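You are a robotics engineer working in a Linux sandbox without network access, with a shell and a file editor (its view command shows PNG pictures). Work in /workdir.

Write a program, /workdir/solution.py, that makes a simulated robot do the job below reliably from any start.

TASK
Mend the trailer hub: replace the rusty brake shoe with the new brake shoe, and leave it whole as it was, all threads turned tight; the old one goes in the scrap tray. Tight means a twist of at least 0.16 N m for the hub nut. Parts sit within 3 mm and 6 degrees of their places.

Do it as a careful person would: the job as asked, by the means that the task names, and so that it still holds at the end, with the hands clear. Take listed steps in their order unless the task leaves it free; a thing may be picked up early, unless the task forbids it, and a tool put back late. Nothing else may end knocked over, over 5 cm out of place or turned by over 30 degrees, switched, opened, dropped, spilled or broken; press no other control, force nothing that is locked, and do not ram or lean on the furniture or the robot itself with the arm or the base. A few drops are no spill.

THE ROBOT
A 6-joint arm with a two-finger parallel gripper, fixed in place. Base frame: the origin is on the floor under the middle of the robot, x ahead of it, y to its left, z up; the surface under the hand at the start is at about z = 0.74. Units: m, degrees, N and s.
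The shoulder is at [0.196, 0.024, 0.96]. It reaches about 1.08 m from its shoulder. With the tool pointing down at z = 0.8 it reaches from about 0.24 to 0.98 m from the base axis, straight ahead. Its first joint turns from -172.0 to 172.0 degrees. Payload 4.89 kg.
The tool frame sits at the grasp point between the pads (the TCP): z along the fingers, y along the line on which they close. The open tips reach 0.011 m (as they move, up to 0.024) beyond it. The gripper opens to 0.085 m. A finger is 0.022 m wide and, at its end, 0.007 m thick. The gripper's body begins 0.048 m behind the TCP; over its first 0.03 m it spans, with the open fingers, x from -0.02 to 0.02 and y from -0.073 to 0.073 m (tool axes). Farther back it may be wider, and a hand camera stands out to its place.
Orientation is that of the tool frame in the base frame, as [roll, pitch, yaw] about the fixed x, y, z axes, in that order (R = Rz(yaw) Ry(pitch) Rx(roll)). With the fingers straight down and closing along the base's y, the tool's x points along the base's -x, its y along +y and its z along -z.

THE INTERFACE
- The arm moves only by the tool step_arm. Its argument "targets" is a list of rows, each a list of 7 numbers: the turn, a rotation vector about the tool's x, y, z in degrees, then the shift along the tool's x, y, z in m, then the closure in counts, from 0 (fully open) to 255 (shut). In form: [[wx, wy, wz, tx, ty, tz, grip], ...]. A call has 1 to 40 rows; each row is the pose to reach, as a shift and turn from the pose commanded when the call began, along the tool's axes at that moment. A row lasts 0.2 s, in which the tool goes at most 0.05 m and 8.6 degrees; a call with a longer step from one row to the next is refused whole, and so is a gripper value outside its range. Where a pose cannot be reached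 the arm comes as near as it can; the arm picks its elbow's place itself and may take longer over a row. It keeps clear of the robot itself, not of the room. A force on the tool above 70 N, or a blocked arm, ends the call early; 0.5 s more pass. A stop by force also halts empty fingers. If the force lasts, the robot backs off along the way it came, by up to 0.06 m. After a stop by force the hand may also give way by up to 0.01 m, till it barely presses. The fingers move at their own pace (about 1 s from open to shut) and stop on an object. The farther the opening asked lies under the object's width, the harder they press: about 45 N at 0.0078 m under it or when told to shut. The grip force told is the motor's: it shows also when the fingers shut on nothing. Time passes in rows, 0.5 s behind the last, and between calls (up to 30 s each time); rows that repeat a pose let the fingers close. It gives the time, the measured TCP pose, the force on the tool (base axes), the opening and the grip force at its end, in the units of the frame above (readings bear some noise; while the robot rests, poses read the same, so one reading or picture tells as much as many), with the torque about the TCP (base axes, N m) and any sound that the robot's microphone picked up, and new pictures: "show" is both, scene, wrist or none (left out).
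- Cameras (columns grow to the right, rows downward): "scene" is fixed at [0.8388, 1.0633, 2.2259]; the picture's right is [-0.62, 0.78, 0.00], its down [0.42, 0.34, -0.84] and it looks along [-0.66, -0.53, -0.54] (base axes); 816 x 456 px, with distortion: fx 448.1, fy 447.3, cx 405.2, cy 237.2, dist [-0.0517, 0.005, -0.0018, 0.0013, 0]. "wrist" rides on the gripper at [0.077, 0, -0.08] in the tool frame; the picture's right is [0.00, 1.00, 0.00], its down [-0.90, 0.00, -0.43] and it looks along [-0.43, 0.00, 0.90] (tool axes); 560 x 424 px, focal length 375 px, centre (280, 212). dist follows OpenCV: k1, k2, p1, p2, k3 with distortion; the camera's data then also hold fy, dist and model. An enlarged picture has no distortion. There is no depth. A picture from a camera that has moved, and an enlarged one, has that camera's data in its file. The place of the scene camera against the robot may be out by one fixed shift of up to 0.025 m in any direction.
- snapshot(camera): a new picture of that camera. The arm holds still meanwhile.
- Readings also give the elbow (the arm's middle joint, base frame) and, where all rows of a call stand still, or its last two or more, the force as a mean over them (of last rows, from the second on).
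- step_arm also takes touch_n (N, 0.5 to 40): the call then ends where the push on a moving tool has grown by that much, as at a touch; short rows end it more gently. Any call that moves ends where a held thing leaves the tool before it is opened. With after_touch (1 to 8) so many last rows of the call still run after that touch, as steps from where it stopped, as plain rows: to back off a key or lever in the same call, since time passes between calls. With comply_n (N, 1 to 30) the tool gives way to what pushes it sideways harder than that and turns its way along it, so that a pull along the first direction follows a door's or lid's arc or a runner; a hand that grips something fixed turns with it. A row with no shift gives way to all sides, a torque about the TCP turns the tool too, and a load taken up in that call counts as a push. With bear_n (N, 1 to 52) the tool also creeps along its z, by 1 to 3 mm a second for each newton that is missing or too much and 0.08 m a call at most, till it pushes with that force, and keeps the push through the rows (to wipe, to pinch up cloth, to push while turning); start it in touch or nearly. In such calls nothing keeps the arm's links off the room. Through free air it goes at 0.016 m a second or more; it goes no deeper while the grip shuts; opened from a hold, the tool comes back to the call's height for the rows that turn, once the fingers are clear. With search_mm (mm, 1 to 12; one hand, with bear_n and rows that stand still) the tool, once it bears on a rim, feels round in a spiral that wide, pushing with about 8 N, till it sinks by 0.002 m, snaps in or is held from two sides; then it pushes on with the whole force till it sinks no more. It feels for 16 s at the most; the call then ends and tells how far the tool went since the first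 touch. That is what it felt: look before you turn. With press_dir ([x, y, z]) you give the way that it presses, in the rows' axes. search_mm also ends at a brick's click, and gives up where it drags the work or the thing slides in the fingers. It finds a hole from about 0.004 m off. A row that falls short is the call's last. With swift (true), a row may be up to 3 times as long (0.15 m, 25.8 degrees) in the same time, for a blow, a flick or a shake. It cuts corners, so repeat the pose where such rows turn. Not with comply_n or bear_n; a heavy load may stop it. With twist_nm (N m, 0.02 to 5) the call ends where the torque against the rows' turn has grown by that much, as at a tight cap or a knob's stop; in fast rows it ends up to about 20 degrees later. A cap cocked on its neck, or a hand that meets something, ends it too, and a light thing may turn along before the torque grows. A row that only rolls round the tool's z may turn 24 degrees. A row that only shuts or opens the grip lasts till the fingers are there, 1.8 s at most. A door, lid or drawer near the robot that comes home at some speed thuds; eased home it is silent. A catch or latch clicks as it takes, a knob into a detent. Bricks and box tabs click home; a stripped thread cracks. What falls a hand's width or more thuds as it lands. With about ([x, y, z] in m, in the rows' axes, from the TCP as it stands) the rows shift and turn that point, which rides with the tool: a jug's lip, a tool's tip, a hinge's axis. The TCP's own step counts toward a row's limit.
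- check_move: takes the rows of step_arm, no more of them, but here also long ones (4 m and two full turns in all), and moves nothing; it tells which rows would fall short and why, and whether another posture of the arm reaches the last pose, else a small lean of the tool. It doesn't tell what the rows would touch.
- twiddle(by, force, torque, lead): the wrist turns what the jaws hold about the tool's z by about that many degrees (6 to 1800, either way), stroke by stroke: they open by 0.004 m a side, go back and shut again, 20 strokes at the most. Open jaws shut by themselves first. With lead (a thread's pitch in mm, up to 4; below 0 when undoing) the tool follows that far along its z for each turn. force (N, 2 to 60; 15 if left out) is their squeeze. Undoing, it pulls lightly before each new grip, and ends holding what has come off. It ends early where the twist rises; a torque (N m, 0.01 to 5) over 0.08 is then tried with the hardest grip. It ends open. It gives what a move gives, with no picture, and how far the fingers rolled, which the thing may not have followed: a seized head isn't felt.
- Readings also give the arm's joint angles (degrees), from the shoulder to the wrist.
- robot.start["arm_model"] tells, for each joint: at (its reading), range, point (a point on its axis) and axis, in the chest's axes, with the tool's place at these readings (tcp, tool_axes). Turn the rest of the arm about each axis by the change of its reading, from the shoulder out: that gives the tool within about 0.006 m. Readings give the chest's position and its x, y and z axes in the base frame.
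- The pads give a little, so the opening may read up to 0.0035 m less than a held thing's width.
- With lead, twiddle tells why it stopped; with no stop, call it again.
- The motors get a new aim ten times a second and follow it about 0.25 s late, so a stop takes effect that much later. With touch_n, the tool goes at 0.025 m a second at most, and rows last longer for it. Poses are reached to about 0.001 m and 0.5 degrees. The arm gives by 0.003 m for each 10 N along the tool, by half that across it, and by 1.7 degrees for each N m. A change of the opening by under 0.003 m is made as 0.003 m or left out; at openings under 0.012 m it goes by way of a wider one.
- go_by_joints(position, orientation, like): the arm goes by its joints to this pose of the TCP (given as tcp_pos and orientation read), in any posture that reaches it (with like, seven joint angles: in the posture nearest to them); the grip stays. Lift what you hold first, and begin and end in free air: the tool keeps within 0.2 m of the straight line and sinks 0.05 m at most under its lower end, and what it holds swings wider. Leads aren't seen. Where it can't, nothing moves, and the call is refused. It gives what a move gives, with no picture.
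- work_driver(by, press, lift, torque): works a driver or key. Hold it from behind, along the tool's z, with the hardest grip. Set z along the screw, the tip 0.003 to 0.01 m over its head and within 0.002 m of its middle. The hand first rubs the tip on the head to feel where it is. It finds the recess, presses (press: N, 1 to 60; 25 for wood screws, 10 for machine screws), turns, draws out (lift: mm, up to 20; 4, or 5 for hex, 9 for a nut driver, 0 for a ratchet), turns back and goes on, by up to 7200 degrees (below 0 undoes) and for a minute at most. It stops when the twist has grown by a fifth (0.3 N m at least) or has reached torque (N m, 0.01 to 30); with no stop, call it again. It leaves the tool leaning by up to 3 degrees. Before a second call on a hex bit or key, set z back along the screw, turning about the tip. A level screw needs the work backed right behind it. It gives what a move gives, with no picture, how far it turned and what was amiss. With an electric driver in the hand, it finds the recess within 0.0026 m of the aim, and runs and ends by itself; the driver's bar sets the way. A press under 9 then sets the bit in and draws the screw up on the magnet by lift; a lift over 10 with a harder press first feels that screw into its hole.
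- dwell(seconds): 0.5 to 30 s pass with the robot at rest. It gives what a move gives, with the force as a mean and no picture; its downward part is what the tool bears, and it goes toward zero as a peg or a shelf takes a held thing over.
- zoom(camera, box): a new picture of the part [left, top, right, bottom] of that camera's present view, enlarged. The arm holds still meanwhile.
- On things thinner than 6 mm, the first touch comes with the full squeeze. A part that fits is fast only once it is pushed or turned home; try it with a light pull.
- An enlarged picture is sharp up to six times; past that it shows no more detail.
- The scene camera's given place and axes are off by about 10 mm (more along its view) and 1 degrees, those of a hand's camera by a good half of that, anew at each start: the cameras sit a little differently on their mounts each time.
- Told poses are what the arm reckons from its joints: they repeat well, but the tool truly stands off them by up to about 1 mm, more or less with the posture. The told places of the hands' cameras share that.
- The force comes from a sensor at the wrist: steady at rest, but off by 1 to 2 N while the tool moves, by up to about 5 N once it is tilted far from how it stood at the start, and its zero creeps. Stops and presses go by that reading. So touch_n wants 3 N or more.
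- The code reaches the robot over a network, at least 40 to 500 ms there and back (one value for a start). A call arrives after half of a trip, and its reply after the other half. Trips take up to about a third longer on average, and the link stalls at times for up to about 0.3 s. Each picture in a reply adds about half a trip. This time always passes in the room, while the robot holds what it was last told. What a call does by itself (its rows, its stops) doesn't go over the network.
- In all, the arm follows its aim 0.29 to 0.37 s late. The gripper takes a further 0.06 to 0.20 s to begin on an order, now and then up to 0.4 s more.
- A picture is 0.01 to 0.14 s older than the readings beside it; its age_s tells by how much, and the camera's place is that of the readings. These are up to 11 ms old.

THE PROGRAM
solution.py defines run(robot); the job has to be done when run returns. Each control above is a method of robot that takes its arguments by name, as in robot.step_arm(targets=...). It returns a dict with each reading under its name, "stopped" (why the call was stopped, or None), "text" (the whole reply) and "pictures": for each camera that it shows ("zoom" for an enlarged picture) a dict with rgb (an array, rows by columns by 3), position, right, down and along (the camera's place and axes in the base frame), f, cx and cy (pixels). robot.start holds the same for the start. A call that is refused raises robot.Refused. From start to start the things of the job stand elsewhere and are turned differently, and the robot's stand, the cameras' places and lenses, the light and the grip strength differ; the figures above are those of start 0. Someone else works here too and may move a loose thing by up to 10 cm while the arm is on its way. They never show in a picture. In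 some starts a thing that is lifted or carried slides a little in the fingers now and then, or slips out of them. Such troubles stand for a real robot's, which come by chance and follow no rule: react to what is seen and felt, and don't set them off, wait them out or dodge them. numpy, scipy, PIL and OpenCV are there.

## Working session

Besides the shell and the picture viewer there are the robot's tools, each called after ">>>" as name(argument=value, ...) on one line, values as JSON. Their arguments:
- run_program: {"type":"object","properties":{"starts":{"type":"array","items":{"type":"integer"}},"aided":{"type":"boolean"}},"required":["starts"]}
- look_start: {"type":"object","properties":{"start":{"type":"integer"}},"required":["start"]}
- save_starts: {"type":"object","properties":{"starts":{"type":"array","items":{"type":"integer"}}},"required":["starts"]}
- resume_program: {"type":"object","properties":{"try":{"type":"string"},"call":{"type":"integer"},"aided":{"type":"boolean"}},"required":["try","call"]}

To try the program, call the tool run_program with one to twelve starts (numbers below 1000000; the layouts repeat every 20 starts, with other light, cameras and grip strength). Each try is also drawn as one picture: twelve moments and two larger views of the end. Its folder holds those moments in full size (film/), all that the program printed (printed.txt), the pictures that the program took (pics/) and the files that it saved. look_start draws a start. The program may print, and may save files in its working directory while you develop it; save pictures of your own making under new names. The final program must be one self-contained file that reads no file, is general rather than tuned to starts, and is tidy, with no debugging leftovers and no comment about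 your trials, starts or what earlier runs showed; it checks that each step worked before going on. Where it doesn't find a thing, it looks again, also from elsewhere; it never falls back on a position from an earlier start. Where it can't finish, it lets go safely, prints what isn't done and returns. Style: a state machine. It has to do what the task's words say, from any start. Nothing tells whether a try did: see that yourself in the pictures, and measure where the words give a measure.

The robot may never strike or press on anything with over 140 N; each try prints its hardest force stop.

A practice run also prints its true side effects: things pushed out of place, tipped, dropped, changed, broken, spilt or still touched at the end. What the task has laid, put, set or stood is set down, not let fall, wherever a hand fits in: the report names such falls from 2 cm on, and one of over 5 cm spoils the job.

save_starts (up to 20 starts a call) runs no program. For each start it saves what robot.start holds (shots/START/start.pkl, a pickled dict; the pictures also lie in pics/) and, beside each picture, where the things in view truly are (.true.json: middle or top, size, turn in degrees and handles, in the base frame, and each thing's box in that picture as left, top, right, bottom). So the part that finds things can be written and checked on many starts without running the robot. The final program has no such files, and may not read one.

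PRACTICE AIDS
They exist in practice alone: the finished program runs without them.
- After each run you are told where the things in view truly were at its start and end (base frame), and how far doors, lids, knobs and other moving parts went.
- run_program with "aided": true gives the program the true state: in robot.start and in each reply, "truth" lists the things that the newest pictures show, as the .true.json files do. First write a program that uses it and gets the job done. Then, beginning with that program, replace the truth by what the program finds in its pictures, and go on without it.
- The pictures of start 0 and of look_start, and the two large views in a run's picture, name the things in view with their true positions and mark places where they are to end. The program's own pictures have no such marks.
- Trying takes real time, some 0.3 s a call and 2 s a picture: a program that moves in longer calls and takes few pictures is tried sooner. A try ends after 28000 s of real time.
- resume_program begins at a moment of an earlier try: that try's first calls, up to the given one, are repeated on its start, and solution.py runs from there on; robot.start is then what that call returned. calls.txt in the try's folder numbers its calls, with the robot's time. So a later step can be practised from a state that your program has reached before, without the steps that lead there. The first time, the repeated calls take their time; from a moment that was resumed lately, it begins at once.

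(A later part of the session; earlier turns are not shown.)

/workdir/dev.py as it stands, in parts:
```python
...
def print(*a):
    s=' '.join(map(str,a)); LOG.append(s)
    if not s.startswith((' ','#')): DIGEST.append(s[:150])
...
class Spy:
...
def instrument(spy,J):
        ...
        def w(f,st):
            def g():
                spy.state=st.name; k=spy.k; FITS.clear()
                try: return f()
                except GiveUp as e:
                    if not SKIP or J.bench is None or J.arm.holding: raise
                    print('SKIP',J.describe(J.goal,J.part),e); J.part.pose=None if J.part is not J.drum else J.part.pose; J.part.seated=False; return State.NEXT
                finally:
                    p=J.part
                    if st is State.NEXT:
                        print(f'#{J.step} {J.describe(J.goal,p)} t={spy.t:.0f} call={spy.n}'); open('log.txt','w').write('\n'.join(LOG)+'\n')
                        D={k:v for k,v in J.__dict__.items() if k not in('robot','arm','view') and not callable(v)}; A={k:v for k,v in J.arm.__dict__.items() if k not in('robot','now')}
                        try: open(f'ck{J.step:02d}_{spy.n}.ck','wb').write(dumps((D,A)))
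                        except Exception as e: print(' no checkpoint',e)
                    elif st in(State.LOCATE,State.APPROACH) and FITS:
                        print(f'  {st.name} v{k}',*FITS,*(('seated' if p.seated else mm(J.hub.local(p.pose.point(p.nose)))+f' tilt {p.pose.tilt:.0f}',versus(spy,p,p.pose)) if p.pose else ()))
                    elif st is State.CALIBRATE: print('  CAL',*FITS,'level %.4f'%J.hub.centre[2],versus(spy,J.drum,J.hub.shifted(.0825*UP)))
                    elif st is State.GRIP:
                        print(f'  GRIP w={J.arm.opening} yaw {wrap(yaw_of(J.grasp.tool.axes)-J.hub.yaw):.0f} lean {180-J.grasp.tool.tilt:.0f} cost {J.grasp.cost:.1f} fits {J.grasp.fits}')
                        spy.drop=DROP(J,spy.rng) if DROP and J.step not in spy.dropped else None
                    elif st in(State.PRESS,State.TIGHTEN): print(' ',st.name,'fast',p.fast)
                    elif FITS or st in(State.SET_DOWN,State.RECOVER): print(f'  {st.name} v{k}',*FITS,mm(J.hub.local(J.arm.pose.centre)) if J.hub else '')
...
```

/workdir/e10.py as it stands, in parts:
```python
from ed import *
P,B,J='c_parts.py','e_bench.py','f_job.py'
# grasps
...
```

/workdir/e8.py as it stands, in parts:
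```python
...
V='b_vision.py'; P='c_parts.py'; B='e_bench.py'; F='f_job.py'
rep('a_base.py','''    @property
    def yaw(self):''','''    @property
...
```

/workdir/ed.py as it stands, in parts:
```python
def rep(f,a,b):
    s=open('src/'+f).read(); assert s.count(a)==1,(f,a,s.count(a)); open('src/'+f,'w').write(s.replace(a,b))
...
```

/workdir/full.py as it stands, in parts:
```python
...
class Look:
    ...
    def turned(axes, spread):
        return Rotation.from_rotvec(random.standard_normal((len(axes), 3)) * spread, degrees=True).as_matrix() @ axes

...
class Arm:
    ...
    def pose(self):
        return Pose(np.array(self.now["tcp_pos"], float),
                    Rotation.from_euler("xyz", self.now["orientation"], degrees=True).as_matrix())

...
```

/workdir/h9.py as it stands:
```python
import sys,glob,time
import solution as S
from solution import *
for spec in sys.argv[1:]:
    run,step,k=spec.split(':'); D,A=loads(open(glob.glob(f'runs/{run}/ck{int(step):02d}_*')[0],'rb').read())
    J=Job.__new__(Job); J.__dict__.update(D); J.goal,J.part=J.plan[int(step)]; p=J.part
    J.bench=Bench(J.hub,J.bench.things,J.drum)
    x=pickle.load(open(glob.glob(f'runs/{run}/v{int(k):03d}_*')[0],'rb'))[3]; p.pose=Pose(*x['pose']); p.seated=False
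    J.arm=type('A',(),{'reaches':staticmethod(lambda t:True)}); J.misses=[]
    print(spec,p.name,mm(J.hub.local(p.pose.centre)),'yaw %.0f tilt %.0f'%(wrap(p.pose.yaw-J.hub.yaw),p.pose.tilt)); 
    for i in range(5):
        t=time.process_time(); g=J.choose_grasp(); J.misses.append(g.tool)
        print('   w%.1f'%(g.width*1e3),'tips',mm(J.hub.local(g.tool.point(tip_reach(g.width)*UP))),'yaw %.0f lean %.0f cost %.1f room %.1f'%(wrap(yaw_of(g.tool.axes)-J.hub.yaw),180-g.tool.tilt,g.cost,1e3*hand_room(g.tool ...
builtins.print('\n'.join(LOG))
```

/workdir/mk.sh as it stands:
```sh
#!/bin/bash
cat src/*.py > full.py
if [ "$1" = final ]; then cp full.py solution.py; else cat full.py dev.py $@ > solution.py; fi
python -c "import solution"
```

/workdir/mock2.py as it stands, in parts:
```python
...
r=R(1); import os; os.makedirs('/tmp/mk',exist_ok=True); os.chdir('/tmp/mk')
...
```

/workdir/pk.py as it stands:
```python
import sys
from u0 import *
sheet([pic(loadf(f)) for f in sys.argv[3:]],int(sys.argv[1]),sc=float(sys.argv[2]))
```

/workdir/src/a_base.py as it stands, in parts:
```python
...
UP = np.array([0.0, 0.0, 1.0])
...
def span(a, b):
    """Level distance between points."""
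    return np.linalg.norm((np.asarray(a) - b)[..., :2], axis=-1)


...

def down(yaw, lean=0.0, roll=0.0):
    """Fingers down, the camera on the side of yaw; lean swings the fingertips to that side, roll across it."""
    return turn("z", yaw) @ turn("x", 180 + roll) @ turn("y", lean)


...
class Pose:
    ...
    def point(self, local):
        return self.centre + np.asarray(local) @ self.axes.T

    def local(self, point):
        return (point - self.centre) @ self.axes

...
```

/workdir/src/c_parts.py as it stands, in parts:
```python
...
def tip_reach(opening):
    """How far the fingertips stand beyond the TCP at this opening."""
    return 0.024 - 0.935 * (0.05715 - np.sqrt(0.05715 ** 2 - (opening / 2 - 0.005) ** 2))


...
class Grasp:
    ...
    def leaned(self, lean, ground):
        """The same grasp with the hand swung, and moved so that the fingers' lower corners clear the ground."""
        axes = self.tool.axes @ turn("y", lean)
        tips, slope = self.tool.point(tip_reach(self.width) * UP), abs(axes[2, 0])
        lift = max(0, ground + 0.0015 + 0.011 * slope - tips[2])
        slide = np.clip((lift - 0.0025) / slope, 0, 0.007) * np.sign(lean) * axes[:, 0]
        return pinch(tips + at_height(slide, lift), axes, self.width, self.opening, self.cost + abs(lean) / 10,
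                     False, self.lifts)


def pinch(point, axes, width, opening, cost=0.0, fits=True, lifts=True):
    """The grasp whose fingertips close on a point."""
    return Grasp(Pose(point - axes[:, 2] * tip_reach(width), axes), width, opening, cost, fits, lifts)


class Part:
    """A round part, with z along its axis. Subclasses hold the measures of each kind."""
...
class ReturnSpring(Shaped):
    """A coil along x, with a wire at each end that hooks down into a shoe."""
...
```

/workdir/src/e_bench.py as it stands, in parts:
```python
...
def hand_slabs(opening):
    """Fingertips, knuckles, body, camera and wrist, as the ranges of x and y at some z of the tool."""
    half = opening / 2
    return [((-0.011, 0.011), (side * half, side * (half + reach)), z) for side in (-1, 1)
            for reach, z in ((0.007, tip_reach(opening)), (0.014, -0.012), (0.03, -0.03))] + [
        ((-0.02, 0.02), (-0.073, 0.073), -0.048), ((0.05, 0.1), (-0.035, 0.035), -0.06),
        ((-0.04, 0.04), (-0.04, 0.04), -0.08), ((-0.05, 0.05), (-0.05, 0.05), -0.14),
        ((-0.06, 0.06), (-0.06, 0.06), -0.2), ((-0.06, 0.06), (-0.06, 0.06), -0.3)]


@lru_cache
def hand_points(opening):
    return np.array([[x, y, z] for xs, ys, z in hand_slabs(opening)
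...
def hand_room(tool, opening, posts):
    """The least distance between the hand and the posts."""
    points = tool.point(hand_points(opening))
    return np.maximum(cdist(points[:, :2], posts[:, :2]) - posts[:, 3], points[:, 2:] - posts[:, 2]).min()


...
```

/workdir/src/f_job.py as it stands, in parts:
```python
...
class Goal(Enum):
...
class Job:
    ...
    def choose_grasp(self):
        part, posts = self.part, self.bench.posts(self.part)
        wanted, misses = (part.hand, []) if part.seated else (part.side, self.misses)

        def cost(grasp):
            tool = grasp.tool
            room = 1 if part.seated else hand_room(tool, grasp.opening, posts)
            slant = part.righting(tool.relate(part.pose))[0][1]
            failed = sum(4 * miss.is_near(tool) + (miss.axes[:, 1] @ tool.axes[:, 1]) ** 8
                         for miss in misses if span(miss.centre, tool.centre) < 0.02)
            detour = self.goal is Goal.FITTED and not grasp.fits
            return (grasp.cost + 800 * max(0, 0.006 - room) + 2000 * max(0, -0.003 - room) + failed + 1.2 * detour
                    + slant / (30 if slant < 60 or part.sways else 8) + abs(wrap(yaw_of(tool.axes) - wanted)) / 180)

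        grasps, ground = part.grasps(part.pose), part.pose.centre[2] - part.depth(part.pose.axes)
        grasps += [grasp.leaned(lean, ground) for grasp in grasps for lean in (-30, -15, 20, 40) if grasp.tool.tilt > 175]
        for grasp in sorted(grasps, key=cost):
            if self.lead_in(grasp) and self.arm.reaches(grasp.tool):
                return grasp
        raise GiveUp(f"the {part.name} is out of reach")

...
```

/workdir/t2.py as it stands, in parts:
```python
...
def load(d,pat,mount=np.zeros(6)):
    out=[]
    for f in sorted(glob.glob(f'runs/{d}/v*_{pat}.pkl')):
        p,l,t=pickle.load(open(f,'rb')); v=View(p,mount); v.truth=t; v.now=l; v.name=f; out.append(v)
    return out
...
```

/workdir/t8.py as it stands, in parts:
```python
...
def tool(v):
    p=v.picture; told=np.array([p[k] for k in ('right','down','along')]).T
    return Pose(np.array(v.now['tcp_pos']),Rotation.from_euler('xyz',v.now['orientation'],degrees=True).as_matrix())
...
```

>>> save_starts(starts=[175,185])

```text
shots/175: start.pkl, pics/000_scene.true.json, pics/000_wrist.true.json
shots/185: start.pkl, pics/000_scene.true.json, pics/000_wrist.true.json
```

```bash
cd /workdir; python - <<'E'
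import pickle
for n in (175,185):
    s=pickle.load(open(f'shots/{n}/start.pkl','rb')); print(s['tcp_pos'],s['arm_model']['point'][0])
E
```

```text
[0.3225, -0.546, 1.1106] [0.06, 0.0, 0.0]
[0.5008, 0.0598, 1.1756] [0.06, 0.0, 0.0]
```

```bash
cd /workdir; cat > drop2.py <<'E'
CAP=950
def DROP(J,r):
    if J.test=='cap':
        return r.uniform(.05,.33) if J.goal is Goal.PARKED or r.random()<.3 else None
    if isinstance(J.part,ReturnSpring) and J.step>=13: return r.uniform(.02,.25 if J.part is J.springs[1] else .17) if r.random()<.75 else None
def prepare(J,spy):
    J.test='cap' if spy.start['tcp_pos'][1]>-.2 else 'spring'
    if J.test=='cap': J.plan=J.plan[:3]+[(Goal.PARKED,J.dust_cap),(Goal.FITTED,J.dust_cap)]*6
    else: J.plan=J.plan[:9]+([(Goal.PARKED,s) for s in J.springs]+[(Goal.FITTED,s) for s in J.springs[::-1]])*5
    f=ReturnSpring.grasps; spy.drag=True
    def grasps(s,pose):
        G=f(s,pose)
        if J.grasp and not J.grasp.lifts and spy.state=='APPROACH' and spy.k>spy.dragk+2: spy.drag=False
        if spy.drag and span(pose.centre,J.hub.centre)>.09 and any(not g.lifts for g in G):
            if J.grasp.lifts: spy.dragk=spy.k
            return [g for g in G if not g.lifts]
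        return G
    ReturnSpring.grasps=grasps; spy.dragk=10**6
E
./mk.sh drop2.py && OMP_NUM_THREADS=1 python mock2.py | cut -c1-200
```

```text
Traceback (most recent call last):
  File "solution.py", line 1858, in run
    try: J.run()
         ~~~~~^^
  File "solution.py", line 1239, in run
Traceback (most recent call last):
  File "solution.py", line 1858, in run
    try: J.run()
         ~~~~~^^
  File "solution.py", line 1239, in run
    state = getattr(self, state.name.lower())()
  File "solution.py", line 1834, in g
    spy.drop=DROP(J,spy.rng) if DROP and J.step not in spy.dropped else None
             ~~~~^^^^^^^^^^^
  File "solution.py", line 1864, in DROP
    if J.test=='cap':
       ^^^^^^
AttributeError: 'Job' object has no attribute 'test'

END t 53.45829411764714 calls 42
```

>>> run_program(starts=[175,185], aided=true)

```text
start 175: the program ran to its end; ended at 933 s after 409 calls; force stops 0; side effects: none; picture: runs/050_start175/film.png
truly, at the start (base frame, m): brake shoe middle [0.864, -0.168, 0.761], turned -135.0 degrees; brake drum middle [0.806, -0.353, 0.815], turned -135.0 degrees; dust cap middle [0.806, -0.353, 0.87], turned -135.0 degrees; shoe scrap top [0.99, -0.063, 0.749], turned -135.0 degrees
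truly, at the end (base frame, m): brake shoe middle [0.84, -0.319, 0.791], turned 45.0 degrees; steady spring middle [0.849, -0.311, 0.799], turned -135.0 degrees; return spring middle [0.787, -0.198, 0.749], turned -174.0 degrees; brake shoe middle [0.864, -0.168, 0.761], turned -135.0 degrees; steady spring middle [0.764, -0.396, 0.799], turned -135.0 degrees; return spring middle [0.815, -0.382, 0.789], turned -147.0 degrees; large bearing middle [0.806, -0.353, 0.79], turned -135.0 degrees; spacer tube middle [0.806, -0.353, 0.823], turned -135.0 degrees; brake drum middle [0.65, -0.565, 0.783], turned -135.0 degrees; small bearing middle [0.596, -0.368, 0.752], turned -135.0 degrees; thrust washer middle [0.729, -0.23, 0.748], turned -134.0 degrees; steady cap middle [0.849, -0.311, 0.812], turned -135.0 degrees; steady cap middle [0.764, -0.396, 0.812], turned -136.0 degrees; hub nut middle [0.683, -0.276, 0.753], turned 105.0 degrees; dust cap middle [0.552, -0.445, 0.769], turned -135.0 degrees; rusty brake shoe middle [0.773, -0.387, 0.791], turned -135.0 degrees
take off the return spring: the fingers met something on their way
Giving up: too many attempts. Not done: take off the return spring; fit the return spring; fit the return spring; take off the return spring; take off
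END t 933.4 calls 409

start 185: the program ran to its end; ended at 2075 s after 633 calls; force stops 0; side effects: dust cap on the floor; picture: runs/050_start185/film.png
truly, at the start (base frame, m): brake shoe middle [0.714, -0.126, 0.761], turned 20.0 degrees; brake drum middle [0.594, -0.283, 0.815], turned -135.0 degrees; dust cap middle [0.594, -0.283, 0.87], turned -135.0 degrees; shoe scrap top [0.778, 0.007, 0.749], turned -135.0 degrees
truly, at the end (base frame, m): brake shoe middle [0.714, -0.126, 0.761], turned 20.0 degrees; brake drum middle [0.594, -0.282, 0.815], turned -135.0 degrees; small bearing middle [0.594, -0.282, 0.855], turned -135.0 degrees; thrust washer middle [0.594, -0.282, 0.866], turned -135.0 degrees; hub nut middle [0.594, -0.283, 0.877], turned -135.0 degrees; dust cap middle [0.146, -0.229, 0.024], turned 25.0 degrees; shoe scrap top [0.778, 0.007, 0.749], turned -135.0 degrees; stub axle stand middle [0.594, -0.283, 0.816], turned -135.0 degrees; brake pan middle [0.58, -0.268, 0.746], turned -135.0 degrees; brake leaflet middle [0.775, -0.519, 0.873], turned -128.0 degrees; scrap tray middle [0.778, 0.007, 0.76], turned -135.0 degrees
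Traceback (most recent call last):
  File "solution.py", line 1858, in run
    try: J.run()
         ~~~~~^^
  File "solution.py", line 1239, in run
e 961, in reaches
    return self.can_roll(tool) and self.can_go([tool.centre + height * UP, tool.centre], tool.axes)
                                   ~~~~~~~~~~~^^^^^^^^^^^^^^^^^^^^^^^^^^^^^^^^^^^^^^^^^^^^^^^^^^^^^
  File "solution.py", line 969, in can_go
    return "every row is in reach" in self.robot.check_move(targets=rows)["text"]
                                      ~~~~~~~~~~~~~~~~~~~~~^^^^^^^^^^^^^^
  File "solution.py", line 1778, in call
    if s.n>CAP or s.k>CAP/5: raise RuntimeError('call cap')
                             ^^^^^^^^^^^^^^^^^^^^^^^^^^^^^^
RuntimeError: call cap

END t 2074.6 calls 634
```

```bash
cd /workdir; python lg.py '050*'; f(){ r=$1; n=$2; shift; shift; python lg.py $r $@ | sed -E '/APPROACH/s/S\[[^]]*\] //g; s/^(fit|take off) the [a-z ]*: //' | cut -c1-130 | head -$n; }; f 050_start175 90 9 10 11 12 13 14
```

```text
== 050_start175 END t 933.4 calls 409
 #13 take off the return spring 33s g1 i0 DROP (100 60 120); left
 #14 take off the return spring -424s g10 i0 DROP (-50 -51 120); left; met; met; met; met; met; met; met; met; met; Giving up: too many attempts. Not done: take off the return spring; fit the return spring;
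== 050_start185 END t 2074.6 calls 634
 #3 take off the dust cap 52s g1 i0 DROP (-74 35 200); left
 #5 take off the dust cap 854s g1 i0 DROP (-95 44 187); left; mirage; mirage; mirage; mirage; mirage
 #6 fit the dust cap -1002s g0 i0 mirage; mirage; mirage; mirage; mirage; mirage; Traceback (most recent call last):; call cap; 
== 050_start175 END t 933.4 calls 409
#9 take off the return spring t=267 call=151
  LOCATE v24 .94/.45d.9t0 seated err(-0 -0 0) tt 0
  GRIP w=.0459 yaw 90 lean 0 cost .0 fits True
  SET_DOWN v25 (77 76 77)
  LOCATE v25 .95/.48d.5t0 (77 77 2) tilt 0 err(-0 -1 0) tt 0
#10 take off the return spring t=292 call=168
  LOCATE v26 .94/.45d1.5t0 seated err(-1 -0 0) tt 0
  GRIP w=.0459 yaw 90 lean 0 cost .0 fits True
  SET_DOWN v27 (-77 77 76)
  LOCATE v27 .94/.49d.4t0 (-77 77 2) tilt 0 err(0 -0 0) tt 0
#11 fit the return spring t=321 call=185
  LOCATE v28 .94/.49d.1t0 (-77 77 2) tilt 0 err(0 -1 0) tt 0
  GRIP w=.0459 yaw 135 lean 0 cost .0 fits True
   1x in (0.1 -0.4 0.3) [-0.4 -0.5  1.1]
  INSERT v31 .86/.25d.5t0 .86/.25d.6t2 (-0 -42 113)
  LOCATE v32 .97/.44d1.0t0 seated err(-1 -0 0) tt 0
#12 fit the return spring t=355 call=210
  LOCATE v33 .94/.51d.3t0 (77 77 2) tilt 0 err(-0 -1 0) tt 0
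  GRIP w=.0459 yaw 45 lean 0 cost .0 fits True
   1x in (0.5 -0.3 0.2) [0.3 0.1 0.9]
  INSERT v36 .93/.37d.5t0 .93/.37d.4t2 (-0 41 113)
  LOCATE v37 .94/.42d.9t0 seated err(-1 -0 0) tt 0
#13 take off the return spring t=391 call=235
  LOCATE v38 .94/.43d1.0t0 seated err(-1 -0 0) tt 0
  GRIP w=.0459 yaw 89 lean 0 cost .0 fits True
DROP return spring at (100 60 120)
it has left the fingers
  LOCATE v39 S[1.00/.53] (90 116 2) tilt 74 err(0 -0 1) tt 73
  APPROACH v40 (90 116 1) tilt 72 err(-0 -0 1) tt 73
#14 take off the return spring t=424 call=256
  LOCATE v42 .94/.45d1.0t0 seated err(-1 -0 0) tt 0
  GRIP w=.0459 yaw 90 lean 0 cost .0 fits True
DROP return spring at (-50 -51 120)
it has left the fingers
  LOCATE v43 S[.91/.42] (-10 -26 51) tilt 157 err(1 -1 -2) tt 161
  APPROACH v44 (-12 -25 55) tilt 162 err(-0 -1 2) tt 161
  GRIP w=.0127 yaw 123 lean 0 cost 2.4 fits False
the fingers met something on their way
  LOCATE v46 .95/.43d.4t162 (-12 -25 55) tilt 162 err(-0 -1 2) tt 161
  APPROACH v47 (-12 -25 55) tilt 161 err(-0 -1 2) tt 161
  GRIP w=.0127 yaw 169 lean 0 cost 2.4 fits False
the fingers met something on their way
  LOCATE v49 .95/.44d.2t161 (-12 -25 55) tilt 161 err(-0 -1 2) tt 161
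  APPROACH v50 (-12 -25 54) tilt 160 err(-0 -1 1) tt 161
  GRIP w=.0133 yaw -102 lean 0 cost 2.4 fits False
the fingers met something on their way
  LOCATE v52 1.00/.43d.3t160 (-12 -24 54) tilt 160 err(-0 -1 1) tt 161
  APPROACH v53 (-12 -24 55) tilt 159 err(-0 -1 2) tt 161
  GRIP w=.0127 yaw -57 lean 0 cost 2.4 fits False
the fingers met something on their way
  LOCATE v55 .97/.44d.4t159 (-12 -24 55) tilt 159 err(-0 -1 2) tt 161
  APPROACH v56 (-12 -24 54) tilt 160 err(-0 -1 1) tt 161
  GRIP w=.0133 yaw -57 lean 20 cost 4.4 fits False
the fingers met something on their way
  LOCATE v58 .98/.46d.1t160 (-12 -24 54) tilt 160 err(-0 -1 1) tt 161
  APPROACH v59 (-12 -25 54) tilt 161 err(-0 -1 1) tt 161
  GRIP w=.0124 yaw -147 lean 0 cost 2.4 fits False
the fingers met something on their way
  LOCATE v61 .98/.46d.2t161 (-12 -25 54) tilt 161 err(-0 -1 1) tt 161
  APPROACH v62 (-12 -25 54) tilt 162 err(-0 -1 2) tt 161
  GRIP w=.0133 yaw 168 lean 15 cost 3.9 fits False
the fingers met something on their way
  LOCATE v64 .97/.43d.5t162 (-11 -25 54) tilt 162 err(0 -1 2) tt 161
  APPROACH v65 (-11 -25 54) tilt 160 err(0 -1 1) tt 161
  GRIP w=.0124 yaw 78 lean 0 cost 2.4 fits False
the fingers met something on their way
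  LOCATE v67 .91/.41d.2t160 (-11 -25 54) tilt 160 err(0 -1 1) tt 161
  APPROACH v68 (-12 -25 54) tilt 162 err(-0 -1 2) tt 161
  GRIP w=.0127 yaw 124 lean 30 cost 5.4 fits False
the fingers met something on their way
Giving up: too many attempts. Not done: take off the return spring; fit the return spring; fit the return spring; take off the ret
END t 933.4 calls 409
```

```bash
cd /workdir; ls runs/050_start175 | grep -v -E '^(v[0-9]|ck)'; sed -n 268,285p runs/050_start175/calls.txt | cut -c1-200; ./mk.sh; OMP_NUM_THREADS=1 python h9.py 050_start175:14:46; OMP_NUM_THREADS=1 python pk.py 3 0.8 runs/050_start175/v04[345]* 
```

```text
calls.txt
film
film.png
log.txt
pics
printed.txt
solution.py
268 461.2 s check_move
269 463.2 s step_arm
270 463.4 s snapshot
271 470.2 s check_move
272 470.5 s check_move
273 470.7 s check_move
274 475.7 s step_arm
275 475.9 s snapshot
276 479.3 s step_arm
277 479.5 s snapshot
278 501.4 s check_move
279 504.5 s step_arm
280 507.2 s step_arm
281 508.8 s step_arm
282 509.0 s check_move
283 511.7 s step_arm
284 511.9 s snapshot
285 512.9 s check_move
050_start175:14:46 return spring (-16 -28 40) yaw 168 tilt 162
   w2.4 tips (25 -29 39) yaw 123 lean 0 cost 2.4 room -1.8 False True lead (36) 1.6s
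   w2.4 tips (-48 -19 55) yaw 168 lean 0 cost 2.4 room -2.8 False True lead (19) 1.7s
   w2.4 tips (-56 -24 55) yaw -102 lean 0 cost 2.4 room -2.9 False True lead (19) 1.7s
   w2.4 tips (25 -29 39) yaw -57 lean 0 cost 2.4 room -1.8 False True lead (36) 1.7s
   w2.4 tips (-48 -19 55) yaw 168 lean 15 cost 3.9 room -2.5 False True lead (31) 1.7s
```

View /workdir/m.png

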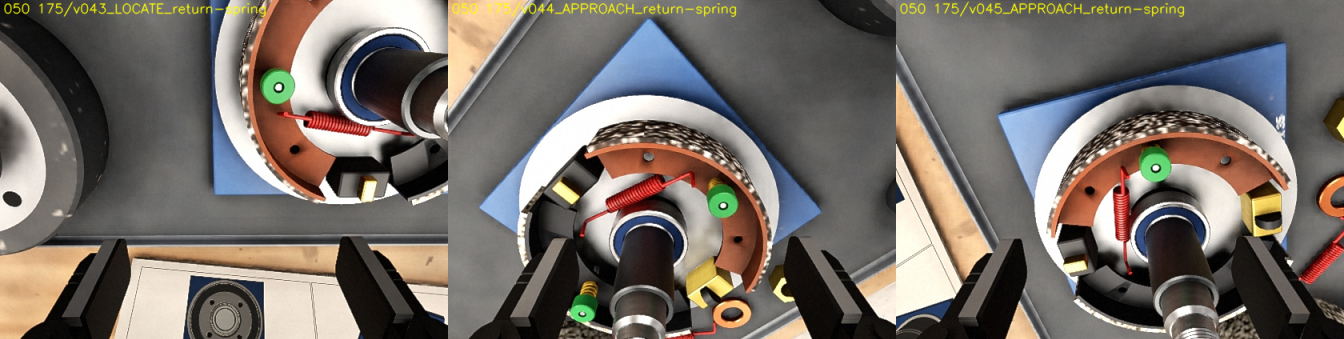

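```bash
cd /workdir; python - <<'E'
from ed import *
P,B,J='c_parts.py','e_bench.py','f_job.py'
rep(P,'''                     False, self.lifts)
''','''                     False, self.lifts)

    def nudged(self, random):
        """The same grasp for a tight place: barely open, and a little shifted and turned."""
        tips = self.tool.point(tip_reach(self.width) * UP + random.uniform([-0.003, 0, -0.001], [0.003, 0, 0]))
        askew = min(0.3, 0.003 / self.width)
        axes = self.tool.axes @ Rotation.from_rotvec(random.uniform(-1, 1, 3) * [askew, 0.25, askew]).as_matrix()
        return pinch(tips, axes, self.width, min(self.opening, self.width + 0.007), self.cost + 2.5, False, self.lifts)
''')
rep(B,"((0.007, tip_reach(opening)), (0.014, -0.012), (0.03, -0.03))] + [","((0.007, tip_reach(opening)), (0.009, 0.006), (0.014, -0.012), (0.03, -0.03))] + [")
rep(J,'''        for grasp in sorted(grasps, key=cost):
''','''        grasps, random = sorted(grasps, key=cost), np.random.default_rng(len(misses))
        for grasp in sorted(grasps + [grasp.nudged(random) for grasp in grasps[:15] * 20], key=cost):
''')
E
./mk.sh; OMP_NUM_THREADS=1 python h9.py 050_start175:14:46 048_start161:16:79 048_start170:16:61 048_start161:19:128 048_start170:18:116 048_start164:16:115 050_start175:11:28 | awk '/^0/{n=0} {if(n++<4)print}'
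```

```text
050_start175:14:46 return spring (-16 -28 40) yaw 168 tilt 162
   w2.4 tips (-45 -19 56) yaw -180 lean 5 cost 4.9 room 0.6 False True lead (18) 4.9s
   w2.4 tips (-45 -19 56) yaw 155 lean 4 cost 4.9 room 1.7 False True lead (29) 5.0s
   w2.4 tips (25 -29 39) yaw 123 lean 0 cost 2.4 room -1.8 False True lead (36) 5.0s
048_start161:16:79 return spring (-29 16 39) yaw -103 tilt 164
   w2.4 tips (-31 -25 38) yaw -148 lean 0 cost 2.4 room -2.2 False True lead (35) 5.1s
   w2.4 tips (-24 51 54) yaw -148 lean 30 cost 5.4 room 0.1 False True lead (31) 5.1s
   w2.4 tips (-24 51 54) yaw 32 lean 30 cost 5.4 room 0.1 False True lead (22) 4.7s
048_start170:16:61 return spring (-1 -31 35) yaw -18 tilt 72
   w46.0 tips (1 -25 39) yaw 74 lean 36 cost 5.4 room -2.0 False True lead (28) 1.7s
   w46.0 tips (1 -25 38) yaw -105 lean 28 cost 4.9 room -2.2 False True lead (26) 2.3s
   w46.0 tips (1 -26 36) yaw -104 lean 9 cost 5.4 room -3.0 False True lead (16) 1.9s
048_start161:19:128 steady cap (14 -31 38) yaw 22 tilt 80
   w16.0 tips (14 -31 34) yaw -70 lean 15 cost 1.5 room -0.4 False True lead (43) 0.7s
   w16.0 tips (14 -32 35) yaw -62 lean 8 cost 2.5 room -0.6 False True lead (32) 0.7s
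   w16.0 tips (14 -30 34) yaw -69 lean 15 cost 2.5 room -1.9 False True lead (43) 0.7s
048_start170:18:116 steady spring (-85 103 9) yaw -64 tilt 10
   w12.5 tips (-85 106 6) yaw -75 lean 0 cost 1.3 room 2.6 False True lead (21) 1.7s
   w12.5 tips (-87 107 6) yaw -74 lean 15 cost 3.9 room 4.2 False True lead (20) 1.9s
   w12.5 tips (-85 109 6) yaw -78 lean 9 cost 3.6 room 4.7 False True lead (21) 1.9s
048_start164:16:115 return spring (-76 -77 17) yaw -45 tilt 0
   w46.0 tips (-76 -77 15) yaw -135 lean 0 cost 0.0 room 5.3 True True lead (18) 1.7s
   w46.0 tips (-75 -77 16) yaw -135 lean 10 cost 0.5 room 5.0 False True lead (17) 1.7s
   w46.0 tips (-75 -76 16) yaw -135 lean 20 cost 1.0 room 4.7 False True lead (17) 1.8s
050_start175:11:28 return spring (-77 77 17) yaw 45 tilt 0
   w46.0 tips (-77 77 15) yaw 135 lean 0 cost 0.0 room 5.3 True True lead (18) 1.7s
   w46.0 tips (-77 77 16) yaw 135 lean 10 cost 0.5 room 5.3 False True lead (17) 1.7s
   w46.0 tips (-76 76 16) yaw 135 lean 20 cost 1.0 room 5.3 False True lead (17) 1.8s
```

```bash
cd /workdir; python - <<'E'
from ed import *
J='f_job.py'
rep('a_base.py',"def down(","@lru_cache\ndef down(")
rep(J,'''        grasps, random = sorted(grasps, key=cost), np.random.default_rng(len(misses))
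        for grasp in sorted(grasps + [grasp.nudged(random) for grasp in grasps[:15] * 20], key=cost):
''','''        grasps.sort(key=cost)
        if misses or room(grasps[0]) < 0.002:
            random = np.random.default_rng(len(misses))
            grasps = sorted(grasps + [grasp.nudged(random) for grasp in grasps[:15] * 40], key=cost)
        for grasp in grasps:
''')
rep(J,'''        def cost(grasp):
            tool = grasp.tool
            room = 1 if part.seated else hand_room(tool, grasp.opening, posts)
''','''        def room(grasp):
            return 1 if part.seated else hand_room(grasp.tool, grasp.opening, posts)

        def cost(grasp):
            tool, lack = grasp.tool, max(0, 0.006 - room(grasp))
''')
rep(J,"800 * max(0, 0.006 - room) + 2000 * max(0, -0.003 - room)","800 * lack + 2000 * max(0, lack - 0.008)")
E
./mk.sh; OMP_NUM_THREADS=1 python h9.py 050_start175:14:46 048_start170:16:61 050_start175:11:28 | awk '/^0/{n=0} {if(n++<3)print}'; python - <<'E'
s=open('/workdir/dev.py').read()
s=s.replace("""cost {J.grasp.cost:.1f} fits {J.grasp.fits}')""","""cost {J.grasp.cost:.1f} fits {J.grasp.fits} short {-1000*J.grasp.tool.local(J.arm.pose.centre)[2]:.0f}')""")
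open('/workdir/dev.py','w').write(s)
E
./mk.sh; OMP_NUM_THREADS=1 python mock2.py | cut -c1-200; grep GRIP /tmp/mk/log.txt | sort | uniq -c
```

```text
050_start175:14:46 return spring (-16 -28 40) yaw 168 tilt 162
   w2.4 tips (-45 -19 60) yaw 156 lean 9 cost 5.5 room 2.2 False True lead (26) 5.4s
   w2.4 tips (-47 -19 56) yaw -174 lean 14 cost 4.9 room 0.3 False True lead (19) 5.6s
048_start170:16:61 return spring (-1 -31 35) yaw -18 tilt 72
   w46.0 tips (1 -25 38) yaw 75 lean 30 cost 4.9 room -2.1 False True lead (27) 2.2s
   w46.0 tips (1 -25 38) yaw -105 lean 28 cost 4.9 room -2.2 False True lead (26) 2.3s
050_start175:11:28 return spring (-77 77 17) yaw 45 tilt 0
   w46.0 tips (-77 77 15) yaw 135 lean 0 cost 0.0 room 5.3 True True lead (18) 0.3s
   w46.0 tips (-77 77 16) yaw 135 lean 10 cost 0.5 room 5.3 False True lead (17) 2.3s
The hub has its new shoe and is whole again; the rusty shoe is in the scrap tray.
END t 738.4244313725553 calls 478
      1   GRIP w=0.0067 yaw 130 lean 0 cost 0.0 fits True short -0
      1   GRIP w=0.0067 yaw 70 lean 0 cost 0.0 fits False short -0
      2   GRIP w=0.0125 yaw -180 lean 0 cost 0.0 fits True short -0
      2   GRIP w=0.016 yaw -180 lean 0 cost 0.0 fits True short -0
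      2   GRIP w=0.03 yaw 90 lean 0 cost 0.0 fits True short -0
      2   GRIP w=0.038 yaw 90 lean 0 cost 0.0 fits True short -0
      1   GRIP w=0.046 yaw 135 lean 0 cost 0.0 fits True short -0
      1   GRIP w=0.046 yaw 45 lean 0 cost 0.0 fits True short -0
      2   GRIP w=0.046 yaw 90 lean 0 cost 0.0 fits True short -0
      2   GRIP w=0.047 yaw 90 lean 0 cost 0.0 fits True short -0
      2   GRIP w=0.05 yaw 90 lean 0 cost 0.0 fits True short -0
      2   GRIP w=0.066 yaw 90 lean 0 cost 0.0 fits True short -0
```

>>> run_program(starts=[300,301,302,303,304,305,306,307,308,309,310,311])

```text
start 300: the program ran to its end; ended at 830 s after 510 calls; force stops 0; side effects: none; picture: runs/051_start300/film.png
truly, at the start (base frame, m): brake shoe middle [0.447, -0.616, 0.761], turned 171.0 degrees; brake drum middle [0.27, -0.67, 0.815], turned 180.0 degrees; dust cap middle [0.27, -0.67, 0.87], turned 180.0 degrees; shoe scrap top [0.605, -0.595, 0.749], turned 180.0 degrees; stub axle stand middle [0.27, -0.67, 0.816], turned 180.0 degrees; brake pan middle [0.27, -0.65, 0.746], turned 180.0 degrees
truly, at the end (base frame, m): brake drum middle [0.269, -0.67, 0.815], turned -180.0 degrees; dust cap middle [0.269, -0.67, 0.87], turned 180.0 degrees; rusty brake shoe middle [0.6, -0.589, 0.765], turned -180.0 degrees; shoe scrap top [0.605, -0.595, 0.749], turned 180.0 degrees; stub axle stand middle [0.27, -0.67, 0.816], turned 180.0 degrees; brake pan middle [0.27, -0.65, 0.746], turned 180.0 degrees; brake leaflet middle [0.336, -0.993, 0.873], turned -177.0 degrees; scrap tray middle [0.605, -0.595, 0.76], turned 180.0 degrees
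The hub has its new shoe and is whole again; the rusty shoe is in the scrap tray.
END t 829.8 calls 510

start 301: the program ran to its end; ended at 838 s after 511 calls; force stops 0; side effects: none; picture: runs/051_start301/film.png
truly, at the start (base frame, m): brake shoe middle [0.726, -0.084, 0.761], turned -101.0 degrees; brake drum middle [0.665, -0.283, 0.815], turned -135.0 degrees; dust cap middle [0.665, -0.283, 0.87], turned -135.0 degrees; shoe scrap top [0.849, 0.007, 0.749], turned -135.0 degrees
truly, at the end (base frame, m): brake drum middle [0.666, -0.283, 0.815], turned -135.0 degrees; dust cap middle [0.666, -0.283, 0.87], turned -135.0 degrees; rusty brake shoe middle [0.84, 0.007, 0.765], turned -135.0 degrees; shoe scrap top [0.849, 0.007, 0.749], turned -135.0 degrees; stub axle stand middle [0.665, -0.283, 0.816], turned -135.0 degrees; brake pan middle [0.651, -0.269, 0.746], turned -135.0 degrees; brake leaflet middle [0.895, -0.461, 0.873], turned -139.0 degrees; scrap tray middle [0.849, 0.007, 0.76], turned -135.0 degrees
The hub has its new shoe and is whole again; the rusty shoe is in the scrap tray.
END t 837.7 calls 511

start 302: the program ran to its end; ended at 959 s after 514 calls; force stops 0; side effects: none; picture: runs/051_start302/film.png
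truly, at the start (base frame, m): brake shoe middle [0.792, -0.001, 0.761], turned 33.0 degrees; brake drum middle [0.735, -0.212, 0.815], turned -135.0 degrees; dust cap middle [0.735, -0.212, 0.87], turned -135.0 degrees; shoe scrap top [0.919, 0.078, 0.749], turned -135.0 degrees
truly, at the end (base frame, m): brake drum middle [0.736, -0.212, 0.815], turned -135.0 degrees; dust cap middle [0.736, -0.212, 0.87], turned -135.0 degrees; rusty brake shoe middle [0.91, 0.077, 0.765], turned -135.0 degrees; shoe scrap top [0.919, 0.078, 0.749], turned -135.0 degrees; stub axle stand middle [0.736, -0.212, 0.816], turned -135.0 degrees; brake pan middle [0.721, -0.198, 0.746], turned -135.0 degrees; brake leaflet middle [0.92, -0.428, 0.873], turned -140.0 degrees; scrap tray middle [0.919, 0.078, 0.76], turned -135.0 degrees
fit the hub nut: it is not where it seemed to be
The hub has its new shoe and is whole again; the rusty shoe is in the scrap tray.
END t 958.6 calls 514

start 303: the program ran to its end; ended at 153 s after 102 calls; force stops 0; side effects: none; picture: runs/051_start303/film.png
truly, at the start (base frame, m): brake shoe middle [0.794, -0.168, 0.761], turned -135.0 degrees; brake drum middle [0.736, -0.353, 0.815], turned -135.0 degrees; dust cap middle [0.736, -0.353, 0.87], turned -135.0 degrees; shoe scrap top [0.919, -0.063, 0.749], turned -135.0 degrees; stub axle stand middle [0.736, -0.353, 0.816], turned -135.0 degrees; brake pan middle [0.721, -0.339, 0.746], turned -135.0 degrees
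truly, at the end (base frame, m): brake shoe middle [0.794, -0.168, 0.761], turned -135.0 degrees; brake drum middle [0.736, -0.353, 0.815], turned -135.0 degrees; small bearing middle [0.736, -0.353, 0.855], turned -135.0 degrees; thrust washer middle [0.736, -0.353, 0.866], turned -135.0 degrees; hub nut middle [0.736, -0.353, 0.877], turned -135.0 degrees; dust cap middle [0.481, -0.445, 0.769], turned -135.0 degrees; shoe scrap top [0.919, -0.063, 0.749], turned -135.0 degrees; stub axle stand middle [0.736, -0.353, 0.816], turned -135.0 degrees; brake pan middle [0.721, -0.339, 0.746], turned -135.0 degrees; brake leaflet middle [1.001, -0.507, 0.873], turned -138.0 degrees
Giving up: too many attempts. Not done: take off the hub nut; take off the thrust washer; take off the small bearing; take off the brake drum; measure
While withdrawing: the arm was stopped: out of reach
END t 153.3 calls 102

start 304: the program ran to its end; ended at 1017 s after 505 calls; force stops 0; side effects: none; picture: runs/051_start304/film.png
truly, at the start (base frame, m): brake shoe middle [0.758, -0.062, 0.761], turned -135.0 degrees; brake drum middle [0.7, -0.247, 0.815], turned -135.0 degrees; dust cap middle [0.7, -0.247, 0.87], turned -135.0 degrees; shoe scrap top [0.884, 0.043, 0.749], turned -135.0 degrees; stub axle stand middle [0.7, -0.247, 0.816], turned -135.0 degrees; brake pan middle [0.686, -0.233, 0.746], turned -135.0 degrees
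truly, at the end (base frame, m): brake drum middle [0.7, -0.248, 0.815], turned -135.0 degrees; dust cap middle [0.7, -0.248, 0.87], turned -135.0 degrees; rusty brake shoe middle [0.876, 0.042, 0.765], turned -135.0 degrees; shoe scrap top [0.884, 0.043, 0.749], turned -135.0 degrees; stub axle stand middle [0.7, -0.247, 0.816], turned -135.0 degrees; brake pan middle [0.686, -0.233, 0.746], turned -135.0 degrees; brake leaflet middle [0.963, -0.405, 0.873], turned -138.0 degrees; scrap tray middle [0.884, 0.043, 0.76], turned -135.0 degrees
The hub has its new shoe and is whole again; the rusty shoe is in the scrap tray.
END t 1016.7 calls 505

start 305: the program ran to its end; ended at 999 s after 531 calls; force stops 0; side effects: none; picture: runs/051_start305/film.png
truly, at the start (base frame, m): brake shoe middle [0.714, -0.126, 0.761], turned 20.0 degrees; brake drum middle [0.594, -0.283, 0.815], turned -135.0 degrees; dust cap middle [0.594, -0.283, 0.87], turned -135.0 degrees; shoe scrap top [0.778, 0.007, 0.749], turned -135.0 degrees; stub axle stand middle [0.594, -0.283, 0.816], turned -135.0 degrees; brake pan middle [0.58, -0.268, 0.746], turned -135.0 degrees
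truly, at the end (base frame, m): brake drum middle [0.594, -0.283, 0.815], turned -135.0 degrees; dust cap middle [0.594, -0.283, 0.87], turned -135.0 degrees; rusty brake shoe middle [0.77, 0.007, 0.765], turned -134.0 degrees; shoe scrap top [0.778, 0.007, 0.749], turned -135.0 degrees; stub axle stand middle [0.594, -0.283, 0.816], turned -135.0 degrees; brake pan middle [0.58, -0.268, 0.746], turned -135.0 degrees; brake leaflet middle [0.775, -0.519, 0.873], turned -128.0 degrees; scrap tray middle [0.778, 0.007, 0.76], turned -135.0 degrees
fit the dust cap: it has left the fingers
The hub has its new shoe and is whole again; the rusty shoe is in the scrap tray.
END t 999.2 calls 531

start 306: the program ran to its end; ended at 1029 s after 518 calls; force stops 0; side effects: none; picture: runs/051_start306/film.png
truly, at the start (base frame, m): brake shoe middle [0.793, -0.026, 0.761], turned -135.0 degrees; brake drum middle [0.735, -0.212, 0.815], turned -135.0 degrees; dust cap middle [0.735, -0.212, 0.87], turned -135.0 degrees; shoe scrap top [0.919, 0.078, 0.749], turned -135.0 degrees
truly, at the end (base frame, m): brake drum middle [0.736, -0.211, 0.815], turned -135.0 degrees; dust cap middle [0.736, -0.211, 0.87], turned -136.0 degrees; rusty brake shoe middle [0.91, 0.077, 0.765], turned -135.0 degrees; shoe scrap top [0.919, 0.078, 0.749], turned -135.0 degrees; stub axle stand middle [0.736, -0.212, 0.816], turned -135.0 degrees; brake pan middle [0.721, -0.198, 0.746], turned -135.0 degrees; brake leaflet middle [0.982, -0.399, 0.873], turned -140.0 degrees; scrap tray middle [0.919, 0.078, 0.76], turned -135.0 degrees
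The hub has its new shoe and is whole again; the rusty shoe is in the scrap tray.
END t 1028.3 calls 518

start 307: the program ran to its end; ended at 885 s after 516 calls; force stops 0; side effects: none; picture: runs/051_start307/film.png
truly, at the start (base frame, m): brake shoe middle [0.782, -0.188, 0.761], turned -157.0 degrees; brake drum middle [0.665, -0.354, 0.815], turned -135.0 degrees; dust cap middle [0.665, -0.354, 0.87], turned -135.0 degrees; shoe scrap top [0.849, -0.064, 0.749], turned -135.0 degrees; stub axle stand middle [0.665, -0.354, 0.816], turned -135.0 degrees; brake pan middle [0.651, -0.339, 0.746], turned -135.0 degrees
truly, at the end (base frame, m): brake drum middle [0.665, -0.353, 0.815], turned -135.0 degrees; dust cap middle [0.665, -0.353, 0.87], turned -135.0 degrees; rusty brake shoe middle [0.84, -0.061, 0.765], turned -134.0 degrees; shoe scrap top [0.849, -0.064, 0.749], turned -135.0 degrees; stub axle stand middle [0.665, -0.354, 0.816], turned -135.0 degrees; brake pan middle [0.651, -0.339, 0.746], turned -135.0 degrees; brake leaflet middle [0.921, -0.527, 0.873], turned -124.0 degrees; scrap tray middle [0.849, -0.064, 0.76], turned -135.0 degrees
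The hub has its new shoe and is whole again; the rusty shoe is in the scrap tray.
END t 885.2 calls 516

start 308: the program ran to its end; ended at 915 s after 791 calls; force stops 0; side effects: none; picture: runs/051_start308/film.png
truly, at the start (base frame, m): brake shoe middle [0.881, -0.068, 0.761], turned -121.0 degrees; brake drum middle [0.806, -0.283, 0.815], turned -135.0 degrees; dust cap middle [0.806, -0.283, 0.87], turned -135.0 degrees; shoe scrap top [0.99, 0.007, 0.749], turned -135.0 degrees
truly, at the end (base frame, m): brake shoe middle [0.84, -0.249, 0.791], turned 45.0 degrees; steady spring middle [0.849, -0.24, 0.799], turned -135.0 degrees; return spring middle [0.806, -0.173, 0.758], turned -180.0 degrees; brake shoe middle [0.881, -0.068, 0.761], turned -121.0 degrees; large bearing middle [0.806, -0.282, 0.79], turned -135.0 degrees; spacer tube middle [0.806, -0.282, 0.823], turned -135.0 degrees; brake drum middle [0.651, -0.495, 0.783], turned -135.0 degrees; small bearing middle [0.596, -0.299, 0.752], turned -135.0 degrees; thrust washer middle [0.73, -0.159, 0.748], turned -135.0 degrees; steady cap middle [0.849, -0.24, 0.812], turned -135.0 degrees; hub nut middle [0.683, -0.206, 0.753], turned 105.0 degrees; dust cap middle [0.552, -0.376, 0.769], turned -140.0 degrees; rusty brake shoe middle [0.919, -0.139, 0.761], turned -84.0 degrees; shoe scrap top [0.99, 0.008, 0.749], turned -135.0 degrees; stub axle stand middle [0.806, -0.282, 0.816], turned -135.0 degrees; brake pan middle [0.792, -0.268, 0.746], turned -135.0 degrees
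scrap the rusty brake shoe: it has left the fingers
Giving up: too many attempts. Not done: scrap the rusty brake shoe; fit the new brake shoe; fit the return spring; fit the return spring; fit the stea
END t 914.5 calls 791

start 309: the program ran to its end; ended at 901 s after 518 calls; force stops 0; side effects: none; picture: runs/051_start309/film.png
truly, at the start (base frame, m): brake shoe middle [0.793, -0.097, 0.761], turned -135.0 degrees; brake drum middle [0.736, -0.283, 0.815], turned -135.0 degrees; dust cap middle [0.736, -0.283, 0.87], turned -135.0 degrees; shoe scrap top [0.919, 0.007, 0.749], turned -135.0 degrees; stub axle stand middle [0.736, -0.283, 0.816], turned -135.0 degrees; brake pan middle [0.721, -0.268, 0.746], turned -135.0 degrees
truly, at the end (base frame, m): brake drum middle [0.736, -0.283, 0.815], turned -135.0 degrees; dust cap middle [0.736, -0.283, 0.87], turned -135.0 degrees; rusty brake shoe middle [0.911, 0.007, 0.765], turned -134.0 degrees; shoe scrap top [0.919, 0.007, 0.749], turned -135.0 degrees; stub axle stand middle [0.736, -0.283, 0.816], turned -135.0 degrees; brake pan middle [0.721, -0.268, 0.746], turned -135.0 degrees; brake leaflet middle [1.039, -0.457, 0.873], turned -138.0 degrees; scrap tray middle [0.919, 0.007, 0.76], turned -135.0 degrees
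fit the steady spring: the fingers have not closed on it
The hub has its new shoe and is whole again; the rusty shoe is in the scrap tray.
END t 901.0 calls 518

start 310: the program ran to its end; ended at 891 s after 527 calls; force stops 0; side effects: none; picture: runs/051_start310/film.png
truly, at the start (base frame, m): brake shoe middle [0.829, -0.133, 0.761], turned -135.0 degrees; brake drum middle [0.771, -0.318, 0.815], turned -135.0 degrees; dust cap middle [0.771, -0.318, 0.87], turned -135.0 degrees; shoe scrap top [0.955, -0.028, 0.749], turned -135.0 degrees
truly, at the end (base frame, m): brake drum middle [0.771, -0.318, 0.815], turned -135.0 degrees; dust cap middle [0.771, -0.318, 0.87], turned -135.0 degrees; rusty brake shoe middle [0.947, -0.029, 0.765], turned -134.0 degrees; shoe scrap top [0.955, -0.028, 0.749], turned -135.0 degrees; stub axle stand middle [0.771, -0.318, 0.816], turned -135.0 degrees; brake pan middle [0.757, -0.304, 0.746], turned -135.0 degrees; brake leaflet middle [0.968, -0.531, 0.873], turned -137.0 degrees; scrap tray middle [0.955, -0.028, 0.76], turned -135.0 degrees
fit the dust cap: it has slid in the fingers
The hub has its new shoe and is whole again; the rusty shoe is in the scrap tray.
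END t 890.6 calls 527

start 311: the program ran to its end; ended at 965 s after 598 calls; force stops 0; side effects: none; picture: runs/051_start311/film.png
truly, at the start (base frame, m): brake shoe middle [0.442, -0.53, 0.761], turned 180.0 degrees; brake drum middle [0.27, -0.62, 0.815], turned 180.0 degrees; dust cap middle [0.27, -0.62, 0.87], turned 180.0 degrees; shoe scrap top [0.605, -0.545, 0.749], turned 180.0 degrees; stub axle stand middle [0.27, -0.62, 0.816], turned 180.0 degrees
truly, at the end (base frame, m): brake drum middle [0.269, -0.62, 0.815], turned -180.0 degrees; dust cap middle [0.269, -0.62, 0.87], turned -180.0 degrees; rusty brake shoe middle [0.6, -0.538, 0.765], turned -179.0 degrees; shoe scrap top [0.605, -0.545, 0.749], turned 180.0 degrees; stub axle stand middle [0.27, -0.62, 0.816], turned 180.0 degrees; brake pan middle [0.27, -0.6, 0.746], turned 180.0 degrees; brake leaflet middle [0.291, -0.92, 0.873], turned 178.0 degrees; scrap tray middle [0.605, -0.545, 0.76], turned 180.0 degrees
fit the hub nut: it has slid in the fingers
The hub has its new shoe and is whole again; the rusty shoe is in the scrap tray.
END t 965.2 calls 598
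```

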